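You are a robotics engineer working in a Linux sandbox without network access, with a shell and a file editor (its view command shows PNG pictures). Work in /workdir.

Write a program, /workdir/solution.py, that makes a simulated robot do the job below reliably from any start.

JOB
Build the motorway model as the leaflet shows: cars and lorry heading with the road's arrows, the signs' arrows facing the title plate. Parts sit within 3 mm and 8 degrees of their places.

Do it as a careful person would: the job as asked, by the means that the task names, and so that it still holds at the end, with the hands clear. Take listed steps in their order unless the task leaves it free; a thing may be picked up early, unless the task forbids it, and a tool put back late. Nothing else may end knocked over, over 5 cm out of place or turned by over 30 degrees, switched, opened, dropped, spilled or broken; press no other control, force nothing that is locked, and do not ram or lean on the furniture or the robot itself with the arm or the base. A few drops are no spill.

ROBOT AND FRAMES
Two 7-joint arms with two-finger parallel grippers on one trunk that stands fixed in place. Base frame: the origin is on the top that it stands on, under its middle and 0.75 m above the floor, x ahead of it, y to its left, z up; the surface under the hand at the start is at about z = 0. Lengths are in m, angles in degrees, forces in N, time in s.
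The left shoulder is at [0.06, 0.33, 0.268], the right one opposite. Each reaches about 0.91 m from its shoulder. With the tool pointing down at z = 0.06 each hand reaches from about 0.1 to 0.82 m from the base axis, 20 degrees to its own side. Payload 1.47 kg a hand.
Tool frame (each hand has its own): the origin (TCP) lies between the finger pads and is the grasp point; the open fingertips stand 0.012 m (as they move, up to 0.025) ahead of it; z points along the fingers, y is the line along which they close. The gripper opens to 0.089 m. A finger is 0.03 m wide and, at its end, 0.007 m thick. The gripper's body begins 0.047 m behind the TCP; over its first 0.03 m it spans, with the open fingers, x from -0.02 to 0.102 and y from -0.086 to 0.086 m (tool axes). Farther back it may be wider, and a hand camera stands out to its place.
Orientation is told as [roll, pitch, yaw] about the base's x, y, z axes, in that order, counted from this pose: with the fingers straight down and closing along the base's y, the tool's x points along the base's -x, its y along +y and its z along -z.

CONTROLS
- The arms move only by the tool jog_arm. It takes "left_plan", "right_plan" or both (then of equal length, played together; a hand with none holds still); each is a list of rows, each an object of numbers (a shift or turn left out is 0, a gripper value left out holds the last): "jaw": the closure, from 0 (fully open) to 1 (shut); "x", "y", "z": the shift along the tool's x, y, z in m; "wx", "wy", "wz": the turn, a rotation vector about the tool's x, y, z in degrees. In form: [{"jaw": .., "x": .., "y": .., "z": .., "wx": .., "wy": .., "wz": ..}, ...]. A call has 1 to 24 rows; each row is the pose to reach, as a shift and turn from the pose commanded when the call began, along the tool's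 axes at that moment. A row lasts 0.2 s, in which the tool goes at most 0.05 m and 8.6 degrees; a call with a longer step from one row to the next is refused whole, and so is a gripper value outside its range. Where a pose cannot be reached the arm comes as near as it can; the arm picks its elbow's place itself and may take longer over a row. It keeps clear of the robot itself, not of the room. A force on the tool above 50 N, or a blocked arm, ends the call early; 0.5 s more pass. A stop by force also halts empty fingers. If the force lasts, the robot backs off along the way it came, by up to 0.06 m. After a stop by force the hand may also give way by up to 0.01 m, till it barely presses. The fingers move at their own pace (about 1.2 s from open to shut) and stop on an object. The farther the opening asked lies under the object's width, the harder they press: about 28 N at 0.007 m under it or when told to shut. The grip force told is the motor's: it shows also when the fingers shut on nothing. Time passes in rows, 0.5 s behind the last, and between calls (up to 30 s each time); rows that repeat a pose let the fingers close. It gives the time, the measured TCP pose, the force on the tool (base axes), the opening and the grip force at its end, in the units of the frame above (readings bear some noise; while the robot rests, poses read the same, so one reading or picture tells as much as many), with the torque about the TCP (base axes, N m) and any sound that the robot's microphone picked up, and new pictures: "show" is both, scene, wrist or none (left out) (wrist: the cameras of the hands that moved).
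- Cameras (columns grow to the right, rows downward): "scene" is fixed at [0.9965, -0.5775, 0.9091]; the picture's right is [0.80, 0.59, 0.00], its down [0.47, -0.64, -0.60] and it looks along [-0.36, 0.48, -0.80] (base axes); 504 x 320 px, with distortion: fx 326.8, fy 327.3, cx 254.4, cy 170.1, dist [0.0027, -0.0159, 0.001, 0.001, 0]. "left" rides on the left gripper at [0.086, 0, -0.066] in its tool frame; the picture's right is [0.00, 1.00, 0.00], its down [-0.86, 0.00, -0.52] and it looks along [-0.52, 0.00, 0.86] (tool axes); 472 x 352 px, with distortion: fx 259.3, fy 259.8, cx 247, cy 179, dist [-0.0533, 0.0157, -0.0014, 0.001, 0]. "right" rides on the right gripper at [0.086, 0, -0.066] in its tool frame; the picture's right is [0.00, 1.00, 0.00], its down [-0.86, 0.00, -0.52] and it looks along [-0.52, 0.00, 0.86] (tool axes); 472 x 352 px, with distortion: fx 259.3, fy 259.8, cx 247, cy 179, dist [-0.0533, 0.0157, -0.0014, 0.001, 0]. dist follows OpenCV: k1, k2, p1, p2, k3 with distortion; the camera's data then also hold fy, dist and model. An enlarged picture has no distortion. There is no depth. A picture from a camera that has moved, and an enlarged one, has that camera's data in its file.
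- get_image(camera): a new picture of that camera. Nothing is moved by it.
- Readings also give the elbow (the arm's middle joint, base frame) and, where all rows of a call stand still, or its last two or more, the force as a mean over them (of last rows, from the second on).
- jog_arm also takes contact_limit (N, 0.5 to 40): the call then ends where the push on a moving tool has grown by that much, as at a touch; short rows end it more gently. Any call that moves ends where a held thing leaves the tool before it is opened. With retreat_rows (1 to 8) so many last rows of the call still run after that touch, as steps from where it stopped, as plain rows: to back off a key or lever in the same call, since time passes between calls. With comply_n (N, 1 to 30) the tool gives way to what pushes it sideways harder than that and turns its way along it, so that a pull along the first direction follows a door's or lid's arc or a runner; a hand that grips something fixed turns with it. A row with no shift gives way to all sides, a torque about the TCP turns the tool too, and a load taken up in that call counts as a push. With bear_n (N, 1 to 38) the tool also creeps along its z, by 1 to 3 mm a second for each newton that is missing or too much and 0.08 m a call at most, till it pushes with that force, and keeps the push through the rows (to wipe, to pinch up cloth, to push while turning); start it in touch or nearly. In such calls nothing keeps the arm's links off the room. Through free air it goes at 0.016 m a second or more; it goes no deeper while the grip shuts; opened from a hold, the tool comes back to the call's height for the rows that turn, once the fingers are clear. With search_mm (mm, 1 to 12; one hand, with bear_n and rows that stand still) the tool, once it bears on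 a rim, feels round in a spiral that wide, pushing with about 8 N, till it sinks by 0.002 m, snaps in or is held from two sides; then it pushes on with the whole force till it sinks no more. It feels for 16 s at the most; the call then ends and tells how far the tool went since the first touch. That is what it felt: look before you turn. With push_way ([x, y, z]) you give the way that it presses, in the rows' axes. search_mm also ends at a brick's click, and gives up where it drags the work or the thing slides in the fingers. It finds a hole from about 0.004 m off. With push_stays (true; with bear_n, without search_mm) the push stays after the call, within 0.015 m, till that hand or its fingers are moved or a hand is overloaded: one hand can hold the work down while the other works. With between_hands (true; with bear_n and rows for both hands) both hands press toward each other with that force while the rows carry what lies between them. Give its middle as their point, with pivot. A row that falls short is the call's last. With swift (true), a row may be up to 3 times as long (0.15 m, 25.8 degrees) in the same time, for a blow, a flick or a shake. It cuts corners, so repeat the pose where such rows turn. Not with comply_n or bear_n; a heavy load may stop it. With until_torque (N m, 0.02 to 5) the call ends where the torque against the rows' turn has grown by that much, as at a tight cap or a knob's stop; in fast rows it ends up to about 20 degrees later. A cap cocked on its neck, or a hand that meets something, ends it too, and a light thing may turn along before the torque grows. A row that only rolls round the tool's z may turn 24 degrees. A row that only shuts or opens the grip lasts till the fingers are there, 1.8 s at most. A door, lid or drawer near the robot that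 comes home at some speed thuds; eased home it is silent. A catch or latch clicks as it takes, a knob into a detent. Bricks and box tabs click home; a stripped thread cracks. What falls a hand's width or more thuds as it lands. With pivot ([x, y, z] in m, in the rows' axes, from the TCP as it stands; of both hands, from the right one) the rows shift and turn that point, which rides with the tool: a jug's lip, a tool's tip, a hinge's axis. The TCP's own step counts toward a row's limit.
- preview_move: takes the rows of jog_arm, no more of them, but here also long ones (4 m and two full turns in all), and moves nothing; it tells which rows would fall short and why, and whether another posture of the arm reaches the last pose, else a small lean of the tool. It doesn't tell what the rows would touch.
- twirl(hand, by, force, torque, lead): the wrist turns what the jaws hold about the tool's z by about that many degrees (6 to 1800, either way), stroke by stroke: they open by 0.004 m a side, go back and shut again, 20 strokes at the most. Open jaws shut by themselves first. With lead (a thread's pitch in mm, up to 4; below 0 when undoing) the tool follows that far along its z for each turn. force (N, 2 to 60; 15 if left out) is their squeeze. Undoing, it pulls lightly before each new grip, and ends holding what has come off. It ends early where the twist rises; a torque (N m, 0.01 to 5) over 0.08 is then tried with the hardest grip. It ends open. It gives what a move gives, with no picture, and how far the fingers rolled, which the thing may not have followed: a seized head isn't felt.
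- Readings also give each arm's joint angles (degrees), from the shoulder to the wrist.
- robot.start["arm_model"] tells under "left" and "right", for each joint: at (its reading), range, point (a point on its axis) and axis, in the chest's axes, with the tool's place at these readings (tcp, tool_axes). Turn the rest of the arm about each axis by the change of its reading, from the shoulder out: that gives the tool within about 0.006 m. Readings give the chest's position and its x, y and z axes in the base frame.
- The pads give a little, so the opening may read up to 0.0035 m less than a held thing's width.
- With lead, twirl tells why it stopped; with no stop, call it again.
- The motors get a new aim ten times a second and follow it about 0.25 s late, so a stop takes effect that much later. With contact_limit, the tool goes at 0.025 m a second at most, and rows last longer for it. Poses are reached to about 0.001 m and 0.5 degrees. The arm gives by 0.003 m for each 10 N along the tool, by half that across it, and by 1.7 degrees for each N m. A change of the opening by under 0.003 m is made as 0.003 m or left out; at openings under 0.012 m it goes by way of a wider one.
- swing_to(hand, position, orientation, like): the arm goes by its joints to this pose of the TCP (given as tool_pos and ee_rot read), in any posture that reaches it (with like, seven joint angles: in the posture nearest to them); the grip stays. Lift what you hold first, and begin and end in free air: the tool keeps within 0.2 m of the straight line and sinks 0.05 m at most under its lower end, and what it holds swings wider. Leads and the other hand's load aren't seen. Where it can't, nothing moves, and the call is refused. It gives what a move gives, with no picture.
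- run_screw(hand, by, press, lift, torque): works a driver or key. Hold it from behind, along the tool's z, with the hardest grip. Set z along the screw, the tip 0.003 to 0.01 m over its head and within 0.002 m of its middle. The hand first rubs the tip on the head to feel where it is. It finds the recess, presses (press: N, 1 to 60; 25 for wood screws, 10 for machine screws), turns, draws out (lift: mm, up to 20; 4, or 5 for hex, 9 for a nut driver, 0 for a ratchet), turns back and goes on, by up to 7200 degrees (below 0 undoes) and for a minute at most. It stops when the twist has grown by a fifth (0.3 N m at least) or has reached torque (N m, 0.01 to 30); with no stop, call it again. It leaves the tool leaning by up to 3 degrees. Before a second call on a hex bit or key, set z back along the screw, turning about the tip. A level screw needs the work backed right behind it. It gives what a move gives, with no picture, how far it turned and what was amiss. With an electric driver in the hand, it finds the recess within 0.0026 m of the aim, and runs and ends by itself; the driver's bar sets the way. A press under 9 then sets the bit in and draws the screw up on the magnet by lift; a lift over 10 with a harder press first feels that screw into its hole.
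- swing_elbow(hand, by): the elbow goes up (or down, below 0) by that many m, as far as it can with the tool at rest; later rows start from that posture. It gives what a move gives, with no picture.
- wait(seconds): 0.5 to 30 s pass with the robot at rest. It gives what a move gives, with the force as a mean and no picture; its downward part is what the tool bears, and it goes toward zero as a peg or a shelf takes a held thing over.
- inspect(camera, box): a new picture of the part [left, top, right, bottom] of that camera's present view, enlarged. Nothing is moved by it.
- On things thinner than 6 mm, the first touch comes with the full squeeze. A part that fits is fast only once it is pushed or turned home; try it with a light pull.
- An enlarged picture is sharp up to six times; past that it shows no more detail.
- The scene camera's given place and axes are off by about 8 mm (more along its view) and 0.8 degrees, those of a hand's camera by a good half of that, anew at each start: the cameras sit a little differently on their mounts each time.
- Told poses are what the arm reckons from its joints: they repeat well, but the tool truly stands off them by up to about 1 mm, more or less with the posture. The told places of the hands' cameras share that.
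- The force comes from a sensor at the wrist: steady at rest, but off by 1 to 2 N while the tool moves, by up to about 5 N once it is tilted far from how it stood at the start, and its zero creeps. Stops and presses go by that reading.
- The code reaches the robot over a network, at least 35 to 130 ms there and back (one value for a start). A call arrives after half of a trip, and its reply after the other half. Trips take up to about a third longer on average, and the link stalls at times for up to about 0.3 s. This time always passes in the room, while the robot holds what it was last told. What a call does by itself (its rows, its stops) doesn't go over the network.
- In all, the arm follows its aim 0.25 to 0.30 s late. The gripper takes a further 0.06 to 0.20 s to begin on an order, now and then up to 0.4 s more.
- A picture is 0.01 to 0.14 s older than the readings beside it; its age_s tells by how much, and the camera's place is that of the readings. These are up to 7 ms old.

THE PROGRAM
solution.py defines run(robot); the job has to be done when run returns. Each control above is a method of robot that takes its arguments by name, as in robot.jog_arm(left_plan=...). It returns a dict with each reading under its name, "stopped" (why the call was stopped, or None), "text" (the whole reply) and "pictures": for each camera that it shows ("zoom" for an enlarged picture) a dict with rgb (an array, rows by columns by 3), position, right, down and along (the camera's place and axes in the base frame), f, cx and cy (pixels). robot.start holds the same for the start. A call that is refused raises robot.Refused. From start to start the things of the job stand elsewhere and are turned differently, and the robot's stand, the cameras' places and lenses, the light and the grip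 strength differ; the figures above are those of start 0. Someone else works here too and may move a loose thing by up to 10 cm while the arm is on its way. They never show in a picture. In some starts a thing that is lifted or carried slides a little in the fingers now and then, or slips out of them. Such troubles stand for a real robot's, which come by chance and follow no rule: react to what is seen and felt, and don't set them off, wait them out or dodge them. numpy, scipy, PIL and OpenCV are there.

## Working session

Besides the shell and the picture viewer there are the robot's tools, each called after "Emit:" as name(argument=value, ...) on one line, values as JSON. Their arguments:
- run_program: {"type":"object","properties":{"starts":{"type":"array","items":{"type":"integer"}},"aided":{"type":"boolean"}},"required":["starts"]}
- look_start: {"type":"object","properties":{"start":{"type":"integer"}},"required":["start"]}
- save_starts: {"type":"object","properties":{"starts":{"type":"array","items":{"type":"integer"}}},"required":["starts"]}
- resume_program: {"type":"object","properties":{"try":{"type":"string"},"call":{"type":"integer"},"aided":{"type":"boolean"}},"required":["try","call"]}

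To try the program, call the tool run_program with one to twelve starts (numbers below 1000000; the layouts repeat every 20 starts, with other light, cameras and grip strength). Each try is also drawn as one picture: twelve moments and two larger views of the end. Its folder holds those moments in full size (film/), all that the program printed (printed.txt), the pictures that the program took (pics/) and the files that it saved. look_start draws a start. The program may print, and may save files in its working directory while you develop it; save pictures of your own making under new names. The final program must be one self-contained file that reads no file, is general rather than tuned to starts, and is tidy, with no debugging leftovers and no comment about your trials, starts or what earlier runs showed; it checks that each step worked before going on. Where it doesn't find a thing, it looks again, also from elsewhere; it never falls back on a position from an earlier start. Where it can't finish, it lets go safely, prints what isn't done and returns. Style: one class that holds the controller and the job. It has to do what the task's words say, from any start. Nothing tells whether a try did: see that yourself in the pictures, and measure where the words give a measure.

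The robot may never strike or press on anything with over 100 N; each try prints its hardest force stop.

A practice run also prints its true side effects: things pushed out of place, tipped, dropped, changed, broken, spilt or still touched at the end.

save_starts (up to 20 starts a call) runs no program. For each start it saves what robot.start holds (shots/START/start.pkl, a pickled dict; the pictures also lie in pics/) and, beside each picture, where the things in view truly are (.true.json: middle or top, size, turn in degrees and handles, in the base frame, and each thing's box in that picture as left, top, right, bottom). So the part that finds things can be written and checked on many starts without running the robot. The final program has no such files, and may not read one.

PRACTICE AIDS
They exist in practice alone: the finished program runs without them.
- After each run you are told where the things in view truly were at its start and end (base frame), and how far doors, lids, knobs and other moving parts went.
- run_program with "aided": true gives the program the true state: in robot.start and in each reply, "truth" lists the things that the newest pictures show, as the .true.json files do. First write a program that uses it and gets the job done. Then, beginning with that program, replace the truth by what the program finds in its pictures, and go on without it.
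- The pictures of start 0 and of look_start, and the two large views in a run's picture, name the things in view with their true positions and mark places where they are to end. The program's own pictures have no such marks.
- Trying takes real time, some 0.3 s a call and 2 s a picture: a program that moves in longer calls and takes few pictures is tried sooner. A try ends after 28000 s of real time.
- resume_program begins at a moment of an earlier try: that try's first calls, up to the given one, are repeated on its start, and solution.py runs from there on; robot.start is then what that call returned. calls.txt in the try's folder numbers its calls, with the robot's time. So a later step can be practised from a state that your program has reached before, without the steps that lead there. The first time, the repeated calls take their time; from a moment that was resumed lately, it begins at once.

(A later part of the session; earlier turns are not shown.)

```bash
cd /workdir && ls && wc -l src/*.py && cat mk.sh && grep -n "def " src/f_builder.py
```

```text
basefit0.pkl
basefit1.pkl
basefit2.pkl
bg.sh
cal.pkl
cl.py
cols2.pkl
cols_009_start20.pkl
cols_009_start23.pkl
colstat.pkl
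colstat.py
colstat2.py
dev.py
devcfg.py
e1.py
e2.py
ed.py
endv.py
errs.py
ex1.py
ex2.py
exlib.py
f3.txt
f4.txt
f5.txt
fake.py
fin.py
fitbase.py
fitbase2.py
fitparts.py
fk
geo.py
leaves.pkl
lg.sh
m1.py
mk.sh
mont.py
null.pkl
o0.txt
o1.txt
o2.txt
old1
old2
parts.pkl
pics
probe_tail.py
runs
shots
snap
snap_0300
snapsrc
solution.py
src
src_016
src_017
src_018
start0
t1.py
t2.py
t3.py
t_101.py
t_101b.py
t_101c.py
t_arm.py
t_b3.py
t_beam.py
t_beam2.py
t_big.py
t_byaw.py
t_car.py
t_col.py
t_col2.py
t_drift.py
t_drop.py
t_find.py
t_flip.py
t_hull.py
t_ik.py
t_leaf.py
t_load.py
t_load2.py
t_low.py
t_mark.py
t_null.py
t_perch.py
t_perch2.py
t_route.py
t_scene.py
t_search.py
t_sh.py
t_tree.py
t_tum.py
t_tw.py
t_wrap.py
tail.py
truth.py
v
vw.py
   240 src/a_geom.py
   176 src/b_shapes.py
   171 src/c_vision.py
   290 src/d_search.py
   260 src/e_arms.py
  1048 src/f_builder.py
  2185 total
#!/bin/bash
# mk.sh dev  -> with logging wrapper ; mk.sh -> final
cd /workdir
if [ "$1" = dev ]; then cat src/*.py tail.py devcfg.py > solution.py; else cat src/*.py > solution.py; fi
python3 -c "import ast,sys; ast.parse(open('solution.py').read())" && wc -l solution.py
28:    def __init__(self, robot):
48:    def run(self):
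60:    def attempt(self, step, *arguments):
68:    def insist(self, step, *arguments):
72:    def next_place(self):
81:    def work_on(self, place):
103:    def finish(self):
116:    def holder(self):
119:    def standing(self, but=None):
122:    def loose(self):
125:    def missing(self):
129:    def take_off_map(self, part):
133:    def distrust(self, part):
140:    def set_base(self, pose):
147:    def floor(self, points):
155:    def off_mat(self, points):
158:    def obstacles(self, but=None):
164:    def read(self, reply):
173:    def arrive(self, arm, target, reply):
181:    def play(self, arm, rows, **options):
184:    def jog(self, arm, poses, stride=0.04, **options):
194:    def swing(self, arm, way):
205:    def open_to(self, arm, opening):
209:    def elbow_room(self, arm, joints):
219:    def stance(self, arm, tools, back, near=None, twist=0.0):
230:    def posture(self, arm, tools, back):
243:    def room(self, arm, tools, joints, boxes, wish, but=None):
267:    def straying(self, tools, boxes):
273:    def hardship(self, arm, tools, boxes, wish, but=None, back=0.0, near=None):
290:    def effort(self, arm, tools):
297:    def easiest(self, arms, tools, costs):
308:    def ascent(self, arm, pose, joints, level):
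327:    def route(self, arm, goal, joints):
352:    def travel(self, arm, goal, onward=None):
361:    def move_to(self, arm, goal, onward=None):
383:    def descend(self, arm, poses, final):
394:    def park(self, arm):
406:    def picture(self, arm, zoom=1.0):
424:    def staged(self, view, but=None):
428:    def look(self, arms, tools, costs, zoom):
434:    def look_at(self, part, normals):
444:    def likeness(self, tools):
452:    def get_bearings(self):
465:    def base_distance(self, arm):
468:    def scan_scene(self):
481:    def fit_mat(self, shifts):
488:    def find_leaflet(self):
500:    def sight_base(self, arm):
523:    def calibrate(self, view, found):
552:    def bench_spots(self, parts, step):
565:    def survey(self, spots):
593:    def find_missing(self, place):
616:    def find(self, parts, views):
634:    def weigh(self, part, guess, views):
647:    def candidates(self, parts, views):
672:    def borne(self, shape, pose):
685:    def tipped(self, kind, pose):
698:    def refine(self, part, guess, views):
716:    def recheck(self, part, view):
734:    def review(self, view, but=None):
747:    def identify(self, part):
766:    def best_move(self, arm, part, goals, surcharges, limit=np.inf):
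799:    def plan(self, place):
822:    def free_spots(self, arm, part):
836:    def plan_rest(self, arms, part, limit=np.inf, surcharge=0.0):
859:    def pick(self, move):
890:    def check_load(self, arm, view):
904:    def check_base(self, view):
917:    def line_up(self, move):
941:    def lower(self, arm, tool, height):
948:    def let_go(self, arm):
956:    def put_in_place(self, move):
982:    def put_down(self, move):
993:    def put_aside(self, arm):
1007:    def sits(self, part, view):
1019:    def check_seat(self, part):
1037:    def look_model_over(self):
1047:def run(robot):
```

```bash
cd /workdir && sed -n 1,460p src/f_builder.py
```

```text
# ---------------------------------------------------------------- the job

MAT_TOP, BASE_TOP = 0.006, 0.022
OVER_PARTS, OVER_ALL = 0.11, 0.31  # heights that clear any loose part, and anything on the bench
FOUND, CERTAIN = 0.36, 0.47  # scores at which a fit is believed, and believed without a search
SEARCH_REACH = (0.12, 0.3) + (2.0,) * 5  # how far from its last place a lost part is sought, in turn
SIGHTINGS = 4  # sightings of the base that have to agree to tell how a camera sits
TRIES = 18  # moves that one place may take
MARGIN = 0.008  # the room that is wished round the gripper at a grip
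HOVER = 0.012  # how far over its peg a part is lined up
SEATED = 0.003  # a part that seems to stay higher than this is looked at again
PRESS = 9.0  # enough to push a part home, too little to drag the base along
BENCH_DEPTH = 0.7  # how far back from the middle of the mat there is room for the elbows
OTHER_ARM = np.array([[(-0.1, 0.19, 0.0), (0.21, 0.7, 0.7)]])  # the room that the left arm is parked in
LEAFLET_BULK = np.array([[(-0.212, 0.0, -0.15), (0.212, 0.304, 0.0)]])  # the board and its stand
OPEN_BENCH = np.array([[(-0.2, -0.48, -1.0), (0.42, 0.48, 1.0)],  # round the mat, in its axes
                       [(-0.32, -0.36, -1.0), (0.0, 0.48, 1.0)]])


class Builder:
    """The two arms, what is known about the bench, and the job.

    A step that goes wrong raises InterruptedError and is planned afresh from what is then seen;
    RuntimeError ends the job."""

    def __init__(self, robot):
        self.robot = robot
        self.arms = [arm_model(robot.start, name) for name in HANDS]
        self.read(robot.start)
        kinds = kit()
        self.places = [Record(name=name, pose=shift(x * MM, y * MM, z * MM) @ turn("z", angle),
                              part=None, tries=0) for step in STEPS for name, x, y, z, angle in step]
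        self.parts = [Record(name=place.name, kind=kinds[place.name], shape=kinds[place.name].shape,
                             pose=None, last=None, place=None, sure=False, fallen=False, since=0,
                             searches=2, doubts=0, stagings=0) for place in self.places]
        self.base = Record(shape=model_base([]), rest=shift(z=BASE_TOP), pose=None,
                           pegged=model_base(base_pegs()), pegs=build(base_pegs()))
        self.mat = Record(shape=work_mat(), rest=shift(z=MAT_TOP), pose=None)
        self.leaflet = Record(shape=leaflet(), pose=None)
        self.leaflet.rest = turn("z", 90) @ resting(self.leaflet.shape, turn("x", 60))
        self.covariance = np.kron(np.eye(3), doubt(6, 0.6))  # of the base and the two lenses
        self.views, self.pictures = [], 0
        self.bumps = []  # where a tool met something that is not on the map
        self.lowest = OVER_ALL

    def run(self):
        try:
            self.get_bearings()
            while place := self.next_place():
                place.tries += 1
                if place.tries > TRIES:
                    raise RuntimeError(f"the {place.name} does not get to its place")
                self.attempt(self.work_on, place)
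        except RuntimeError as trouble:
            print("Giving up:", trouble)
        self.finish()

    def attempt(self, step, *arguments):
        try:
            step(*arguments)
            return True
        except (InterruptedError, ValueError, self.robot.Refused) as trouble:
            print("Setback:", trouble)
            return False

    def insist(self, step, *arguments):
        if not any(self.attempt(step, *arguments) for _ in range(4)):
            raise RuntimeError(f"cannot {step.__name__.replace('_', ' ')}")

    def next_place(self):
        """The first empty place; the finished model is looked over before there is none."""
        if all(place.part for place in self.places):
            self.insist(self.look_model_over)
        for place in self.places[::-1]:
            if place.part and not place.part.sure and not self.holder():
                self.attempt(self.check_seat, place.part)
        return next((place for place in self.places if not place.part), None)

    def work_on(self, place):
        """One move towards filling a place."""
        if not self.holder():
            self.find_missing(place)
            for part in self.loose():
                if part.name == place.name and not part.sure:
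                    self.identify(part)
        move = self.plan(place)
        if not move.arm:
            if self.holder():
                self.put_aside(self.holder())
            for part in self.loose():
                if part.name == place.name:
                    self.distrust(part)
            raise InterruptedError(f"no way to bring the {place.name}")
        if not move.arm.load:
            self.pick(move)
        if move.place:
            self.put_in_place(move)
        else:
            self.put_down(move)

    def finish(self):
        """Lets go of what is held, clears the hands and tells what is not done."""
        for _ in range(3):
            if self.holder():
                self.attempt(self.put_aside, self.holder())
        if self.mat.pose is not None:
            for arm in self.arms * 2:
                self.attempt(self.park, arm)
        empty = [place.name for place in self.places if not place.part]
        print("Not in place: " + ", ".join(empty) if empty else "The model is built.")

    # ------------------------------------------------------------ what is known

    def holder(self):
        return next((arm for arm in self.arms if arm.load), None)

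    def standing(self, but=None):
        return [part for part in self.parts if part.pose is not None and part is not but]

    def loose(self):
        return [part for part in self.standing() if not part.place]

    def missing(self):
        return [part for part in self.parts
                if part.pose is None and all(arm.load is not part for arm in self.arms)]

    def take_off_map(self, part):
        """Notes that a loose part is no longer where it stood."""
        part.last, part.pose, part.searches = part.pose, None, 0

    def distrust(self, part):
        """Has a loose part that cannot be brought looked at anew, and every third time sought anew."""
        part.sure, part.since, part.doubts = False, self.pictures, part.doubts + 1
        if part.doubts % 3 == 0:
            part.kind.mirages.append(middle_of(part.shape, part.pose))
            self.take_off_map(part)

    def set_base(self, pose):
        """Notes where the base is, and so the parts on it."""
        for part in self.standing():
            if part.place:
                part.pose = pose @ inverse(self.base.pose) @ part.pose
        self.base.pose = pose

    def floor(self, points):
        """The height of the base, the mat or the bench under each point."""
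        height = np.zeros(points.shape[:-1])
        for thing in (self.mat, self.base):
            over = np.abs(carry(inverse(thing.pose), points)[..., :2]) < thing.shape.size[:2] / 2
            height[over.all(-1)] = thing.rest[2, 3]
        return height

    def off_mat(self, points):
        return box_gap(carry(inverse(self.mat.pose), points * [1, 1, 0]), self.mat.shape.box)

    def obstacles(self, but=None):
        return [(thing.shape, thing.pose) for thing in (self.leaflet, *self.standing(but))
                if thing.pose is not None]

    # ------------------------------------------------------------ moving

    def read(self, reply):
        """Takes in the readings; tells why the call was stopped, if it was."""
        for arm in self.arms:
            turned = Rotation.from_euler("xyz", reply[f"{arm.name}_ee_rot"], degrees=True)
            arm.pose = frame(reply[f"{arm.name}_tool_pos"], turned.as_matrix()) @ DOWN
            arm.joints = np.radians(reply[f"{arm.name}_joint angles"])
            arm.opening = reply[f"{arm.name}_grip_width"]
        return reply["stopped"]

    def arrive(self, arm, target, reply):
        """Takes in the reply to a move, and notes the aim from which the next rows count."""
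        stopped = self.read(reply)
        distance, angle = apart(target, arm.pose)
        there = not stopped and distance < 2 * MM and angle < 1.5
        arm.aim = nudged(target, 0.35 * offset(target, arm.pose)) if there else arm.pose
        return stopped

    def play(self, arm, rows, **options):
        return self.robot.jog_arm(**{f"{arm.name}_plan": rows}, **options)

    def jog(self, arm, poses, stride=0.04, **options):
        """Leads the tool through some poses; tells why it was stopped, if it was."""
        steps = in_steps(arm.aim, poses, stride)
        for some in np.split(steps, range(23, len(steps), 23)):
            rows = offset(arm.aim, some) * np.repeat([1, 180 / np.pi], 3)
            rows = [dict(zip(("x", "y", "z", "wx", "wy", "wz"), row)) for row in rows.tolist()]
            if stopped := self.arrive(arm, some[-1], self.play(arm, rows, **options)):
                return stopped
        return None

    def swing(self, arm, way):
        """Follows rows of joint angles; tells why it was stopped, if it was."""
        tools = forward(arm, way)[0]
        turned = Rotation.from_matrix((tools[-1] @ DOWN)[:3, :3]).as_euler("xyz", degrees=True)
        try:
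            return self.arrive(arm, tools[-1], self.robot.swing_to(
                hand=arm.name, position=tools[-1, :3, 3].tolist(), orientation=turned.tolist(),
                like=np.degrees(way[-1]).tolist()))
        except self.robot.Refused as refusal:
            return self.jog(arm, tools) if np.ptp(way[:, 2]) < 0.3 else str(refusal)

    def open_to(self, arm, opening):
        if abs(arm.opening - opening) > 3 * MM:
            self.read(self.play(arm, [{"jaw": float(np.clip(1 - opening / FULL_OPENING, 0, 1))}]))

    def elbow_room(self, arm, joints):
        """The share of the wished distance from the wall and the leaflet that the arm's links keep.
        Till the leaflet is found, the bracket of the upper arm has to point backwards."""
        balls = links(arm, joints)
        to_wall = balls[..., 0].min(1) - LINK_RADIUS - (self.mat.pose[0, 3] - BENCH_DEPTH)
        if self.leaflet.pose is None:
            return np.minimum(to_wall / 0.05, (50 - np.abs(np.degrees(joints[:, 0]) - 55)) / 10)
        to_board = box_gap(carry(inverse(self.leaflet.pose), balls), self.leaflet.shape.box).min(1)
        return np.minimum(to_wall / 0.05, (to_board - LINK_RADIUS) / 0.02)

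    def stance(self, arm, tools, back, near=None, twist=0.0):
        """Joint angles for tool poses, with their strain and elbow room. These count also where
        the tool is drawn back so far."""
        joints, strain = reach(arm, tools, near, np.radians(twist))
        share = self.elbow_room(arm, joints)
        if back:
            drawn, extra = reach(arm, tools @ shift(z=-back), joints)
            strain += 0.5 * extra + 8 * (drawn - joints)[:, 4] ** 2
            share = np.minimum(share, self.elbow_room(arm, drawn))
        return joints, strain, share

    def posture(self, arm, tools, back):
        """The best stance for each tool pose; the upper arm is twisted where it would else be
        cramped."""
        joints, strain, share = self.stance(arm, tools, back)
        for twist, extra in TWISTS:
            rows = np.flatnonzero(np.isfinite(strain) & (shortfall(share) > extra))
            if len(rows):
                other, cost, spare = self.stance(arm, tools[rows], back, twist=twist)
                better = cost + extra + shortfall(spare) < strain[rows] + shortfall(share[rows])
                rows = rows[better]
                joints[rows], strain[rows], share[rows] = other[better], cost[better] + extra, spare[better]
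        return joints, strain, share

    def room(self, arm, tools, joints, boxes, wish, but=None):
        """The share of the wished distance from all things that the arm keeps at each pose. The
        load counts unless it is the part to leave out."""
        load = carry(tools, cargo(arm, but))
        points = np.concatenate([carry(tools, lattice(boxes)), load], 1)
        gaps = [box_gap(carry(inverse(thing.pose), points), thing.shape.box)
                for thing in (self.mat, self.base)]
        share = np.min(gaps + [points[..., 2]], axis=(0, 2)) / (wish - 5 * MM)
        mirror = [1, -np.sign(arm.points[0, 1]), 1]
        share = np.minimum(share, box_gap(points * mirror, OTHER_ARM).min(1) / 0.04)
        if self.leaflet.pose is not None:
            gap = box_gap(carry(inverse(self.leaflet.pose), points), LEAFLET_BULK).min(1)
            share = np.min([share, gap / (wish + 0.02), self.elbow_room(arm, joints)], axis=0)
        things = [(part.shape, part.pose) for part in self.standing(but)]
        for shape, pose in things + [(self.base.pegs, self.base.pose)]:
            seen = inverse(tools) @ pose
            near = gripper_gap(middle_of(shape, seen), boxes) < np.linalg.norm(shape.size) / 2 + wish
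            if near.any():
                gap = gripper_gap(carry(seen[near], shape.cloud), boxes).min(1)
                share[near] = np.minimum(share[near], gap / wish)
            gap = box_gap(carry(inverse(pose), load), shape.box).min(1, initial=np.inf)
            share = np.minimum(share, gap / wish)
        return share

    def straying(self, tools, boxes):
        """How far the gripper gets from the mat while it is low, to where other things may stand."""
        points = carry(tools, lattice(boxes)[::3])
        beyond = box_gap(carry(inverse(self.mat.pose), points), OPEN_BENCH)
        return np.minimum(beyond, np.maximum(OVER_ALL - points[..., 2], 0)).max(1)

    def hardship(self, arm, tools, boxes, wish, but=None, back=0.0, near=None):
        """The cost of each tool pose, infinite if it cannot be taken or drawn back from so far,
        and its joint angles, which may have to be near some others."""
        joints, cost, elbow = (self.posture(arm, tools, back) if near is None else
                               self.stance(arm, tools, back, near))
        for failed in arm.failures:
            distance, angle = apart(failed, tools)
            cost += 4 * np.exp(-(distance / 0.12) ** 2 - (angle / 25) ** 2)
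        for bump in self.bumps:
            cost += 30 * np.exp(-(np.linalg.norm(tools[:, :3, 3] - bump, axis=1) / 0.07) ** 2)
        fine = np.flatnonzero(np.isfinite(cost))
        if len(fine):
            share = np.minimum(elbow[fine], self.room(arm, tools[fine], joints[fine], boxes, wish, but))
            cost[fine] += (np.where(share > 0.25, shortfall(share), np.inf)
                           + (self.straying(tools[fine], boxes) / 0.06) ** 2)
        return cost, joints

    def effort(self, arm, tools):
        """The cost of being at each of some poses in free air, and its joint angles."""
        boxes = gripper(arm.opening)
        cost, joints = self.hardship(arm, tools, boxes, 0.03)
        cost[(tools[:, 2, 3] < self.lowest + 0.02) | (self.straying(tools, boxes) > 0.02)] = np.inf
        return cost + 10 * shortfall(self.elbow_room(arm, joints)), joints

    def easiest(self, arms, tools, costs):
        """The arm and the index of the tool pose for which the costs and the effort are least."""
        cheap, totals = np.argsort(costs)[:400], []
        for arm in arms:
            effort, joints = self.effort(arm, tools[cheap])
            totals.append(costs[cheap] + effort + 0.2 * np.abs(joints - arm.joints).max(1) + arm.parked)
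        if not np.isfinite(np.min(totals)):
            raise InterruptedError("no pose to go to")
        which, best = np.unravel_index(np.argmin(totals), np.shape(totals))
        return arms[which], cheap[best]

    def ascent(self, arm, pose, joints, level):
        """The best way from a pose up to where all that the arm carries is above a level: straight
        up, or bending in towards the shoulder."""
        boxes = gripper(arm.opening)
        rise = max(level - carry(pose, np.r_[lattice(boxes), cargo(arm)])[:, 2].min(), 0)
        inward = unit((arm.points[0] - pose[:3, 3]) * [1, 1, 0])
        done = np.linspace(0, 1, 3 + int(rise / 0.03))[1:, None]
        best = Record(cost=np.inf)
        for pull in (0, 0.06, 0.14, 0.24):
            if best.cost > 6 * pull:
                tools = frame(rise * UP * done * (2 - done) + pull * inward * done ** 2) @ pose
                way, strain = reach(arm, tools, joints)
                share = self.room(arm, tools, way, boxes, 0.01)
                cost = (6 * pull + strain.max() ** 0.5 + shortfall(share).mean()
                        + 2 * np.abs(way - joints)[:, 4].max() ** 2)
                if cost < best.cost:
                    best = Record(cost=cost, tools=tools if rise + pull > 0.004 else [], joints=way[-1])
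        return best

    def route(self, arm, goal, joints):
        """The lowest good way to a pose with its joint angles: an ascent, swings and a descent.
        Half way, the upper arm may lean forward, to keep the elbow off the wall."""
        boxes = gripper(arm.opening)
        best = Record(cost=np.inf)
        for lean, level in product((0, 0.45), np.arange(self.lowest, 0.42, 0.055)):
            cost = 8 * level + 4 * lean
            if best.cost < cost:
                continue
            up, down = self.ascent(arm, arm.pose, arm.joints, level), self.ascent(arm, goal, joints, level)
            cost += up.cost + down.cost
            if cost < best.cost:
                change = np.abs(up.joints - down.joints)
                middle = (up.joints + down.joints) / 2 + [0, lean, 0, -lean, 0, 0, 0]
                count = 2 + 2 * int(change.max() / 0.35)
                way = np.r_[np.linspace(up.joints, middle, count), np.linspace(middle, down.joints, count)]
                tools = forward(arm, way)[0]
                share = self.room(arm, tools, way, boxes, 0.03)
                astray = self.straying(tools, boxes).max()
                cost += 5 * shortfall(share.min()) + max(astray / 0.02 - 1, 0) ** 2
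                if cost < best.cost and share.min() > min(0.45, share[0], share[-1]) - 0.05:
                    swings = 2 + 2 * int(change[0] / 2.6) if lean else 1 + int(change[0] / 1.3)
                    best = Record(cost=cost, up=up.tools, ways=np.array_split(way, swings), down=down.tools)
        return best

    def travel(self, arm, goal, onward=None):
        """Takes the tool to a pose, with the other arm out of the way. The arm takes the posture
        that suits the pose to which it is to go on."""
        for other in self.arms:
            if other is not arm:
                self.park(other)
        arm.parked = False
        self.move_to(arm, goal, onward)

    def move_to(self, arm, goal, onward=None):
        final, back = (goal, 0) if onward is None else (onward, DRAW_BACK)
        joints = reach(arm, goal[None], self.posture(arm, final[None], back)[0])[0][0]
        route = self.route(arm, goal, joints)
        stopped = "no free way"
        if np.isfinite(route.cost):
            stopped = self.jog(arm, route.up) if len(route.up) else None
            if not stopped and len(route.up) and np.abs(arm.joints - route.ways[0][0]).max() > 0.4:
                return self.move_to(arm, goal, onward)
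            for way in route.ways:
                stopped = stopped or self.swing(arm, way)
            if np.abs(arm.joints - route.ways[-1][-1]).max() > 0.8:
                stopped = stopped or "it took another posture"
            if len(route.down) and not stopped:
                stopped = self.descend(arm, [*route.down[-2::-1], goal], final)
        distance, angle = apart(arm.pose, goal)
        if stopped or distance > 0.008 or angle > 4:
            if arm.load:
                self.check_load(arm, self.picture(arm))
            arm.failures.append(final)
            raise InterruptedError(f"the {arm.name} arm did not get there: {stopped or 'it fell short'}")

    def descend(self, arm, poses, final):
        """Comes down through some poses: with care where other things may stand, and never again
        where one is met. Tells why the tool was stopped, if it was."""
        if self.straying(np.array(poses[-1:]), gripper(arm.opening))[0] < 0.01:
            return self.jog(arm, poses)
        stopped = self.jog(arm, poses, contact_limit=9)
        if stopped:
            self.bumps += [arm.pose[:3, 3], final[:3, 3]]
            self.jog(arm, [shift(z=0.02) @ arm.pose])
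        return stopped

    def park(self, arm):
        """Puts the hand high up on its own side."""
        if not arm.parked:
            outward = turn("z", np.array([50, 30, 10]) * np.sign(arm.points[0, 1]))[:, None]
            tools = frame(arm.points[0]) @ outward @ shift(0.3, 0, 0.16) @ turn("z", range(0, 360, 15))
            tools = tools.reshape(-1, 4, 4) @ DOWN
            best = tools[self.easiest([arm], tools, np.repeat([0, 0.7, 2], 24))[1]]
            self.move_to(arm, best)
            arm.parked = True

    # ------------------------------------------------------------ looking

    def picture(self, arm, zoom=1.0):
        """A view from the hand's camera, once the arm is at rest."""
        self.read(self.robot.wait(seconds=0.5))
        middle = np.array(self.robot.start["pictures"][arm.name]["rgb"].shape[1::-1]) / 2
        box = np.r_[middle - middle / zoom, middle + middle / zoom].tolist()
        reply = (self.robot.inspect(camera=arm.name, box=box) if zoom > 1 else
                 self.robot.get_image(camera=arm.name))
        view = develop(reply["pictures"]["zoom" if zoom > 1 else arm.name], arm.cast)
        view.arm, view.tool, view.number = arm, arm.pose, self.pictures
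        view.pose = arm.pose @ arm.mount @ arm.lens
        view.blockers = [(fingers(round(arm.opening / MM)), arm.pose)]
        if arm.load:
            view.blockers.append((arm.load.shape, arm.pose @ arm.held))
        for older in self.views:
            older.maps.clear()
        self.views, self.pictures = self.views[-39:] + [view], self.pictures + 1
        return view

    def staged(self, view, but=None):
        """The view with all that is known to stand in it, but one part."""
        return with_blockers(view, view.blockers + self.obstacles(but))

    def look(self, arms, tools, costs, zoom):
        """A view from the cheapest of some tool poses; each may have a zoom of its own."""
        arm, best = self.easiest(arms, tools, costs)
        self.travel(arm, tools[best])
        return self.picture(arm, np.broadcast_to(zoom, len(tools))[best])

    def look_at(self, part, normals):
        """A close view of a part, as square as may be onto a face with one of these normals."""
        middle = middle_of(part.shape, part.pose)
        tools = viewpoints(middle, (0.2, 0.27, 0.34, 0.41), (10, 35, 50))
        sights = (tools @ shift(*CAMERA))[:, :3, 3] - middle
        facing, distances = (unit(sights) @ np.transpose(normals)).max(1), np.linalg.norm(sights, axis=1)
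        clear = unblocked(middle + sights, middle, self.obstacles(part)) & (facing > 0.45)
        costs = np.where(clear, 4 * (1 - facing) + 5 * distances + self.likeness(tools) / 3, np.inf)
        return self.look(self.arms, tools, costs, np.maximum(distances / 0.15, 1.7))

    def likeness(self, tools):
        """A cost for seeing much the same as in the last few views."""
        cost = np.zeros(len(tools))
        for view in self.views[-3:]:
            distance, angle = apart(view.tool, tools)
            cost += 3 * np.maximum(1 - angle / 110, 0) * (distance < 0.4)
        return cost

    def get_bearings(self):
        """Finds the base, the mat and the leaflet, and how the cameras sit on the hands."""
        self.insist(self.scan_scene)
        self.insist(self.find_leaflet)
        for arm in sorted(self.arms, key=self.base_distance):
            for _ in range(4 * SIGHTINGS):
                if arm.sightings < SIGHTINGS:
                    self.insist(self.sight_base, arm)
        found = best_fit(self.leaflet.shape, [self.leaflet.pose], self.views, (10, 10, 3),
```

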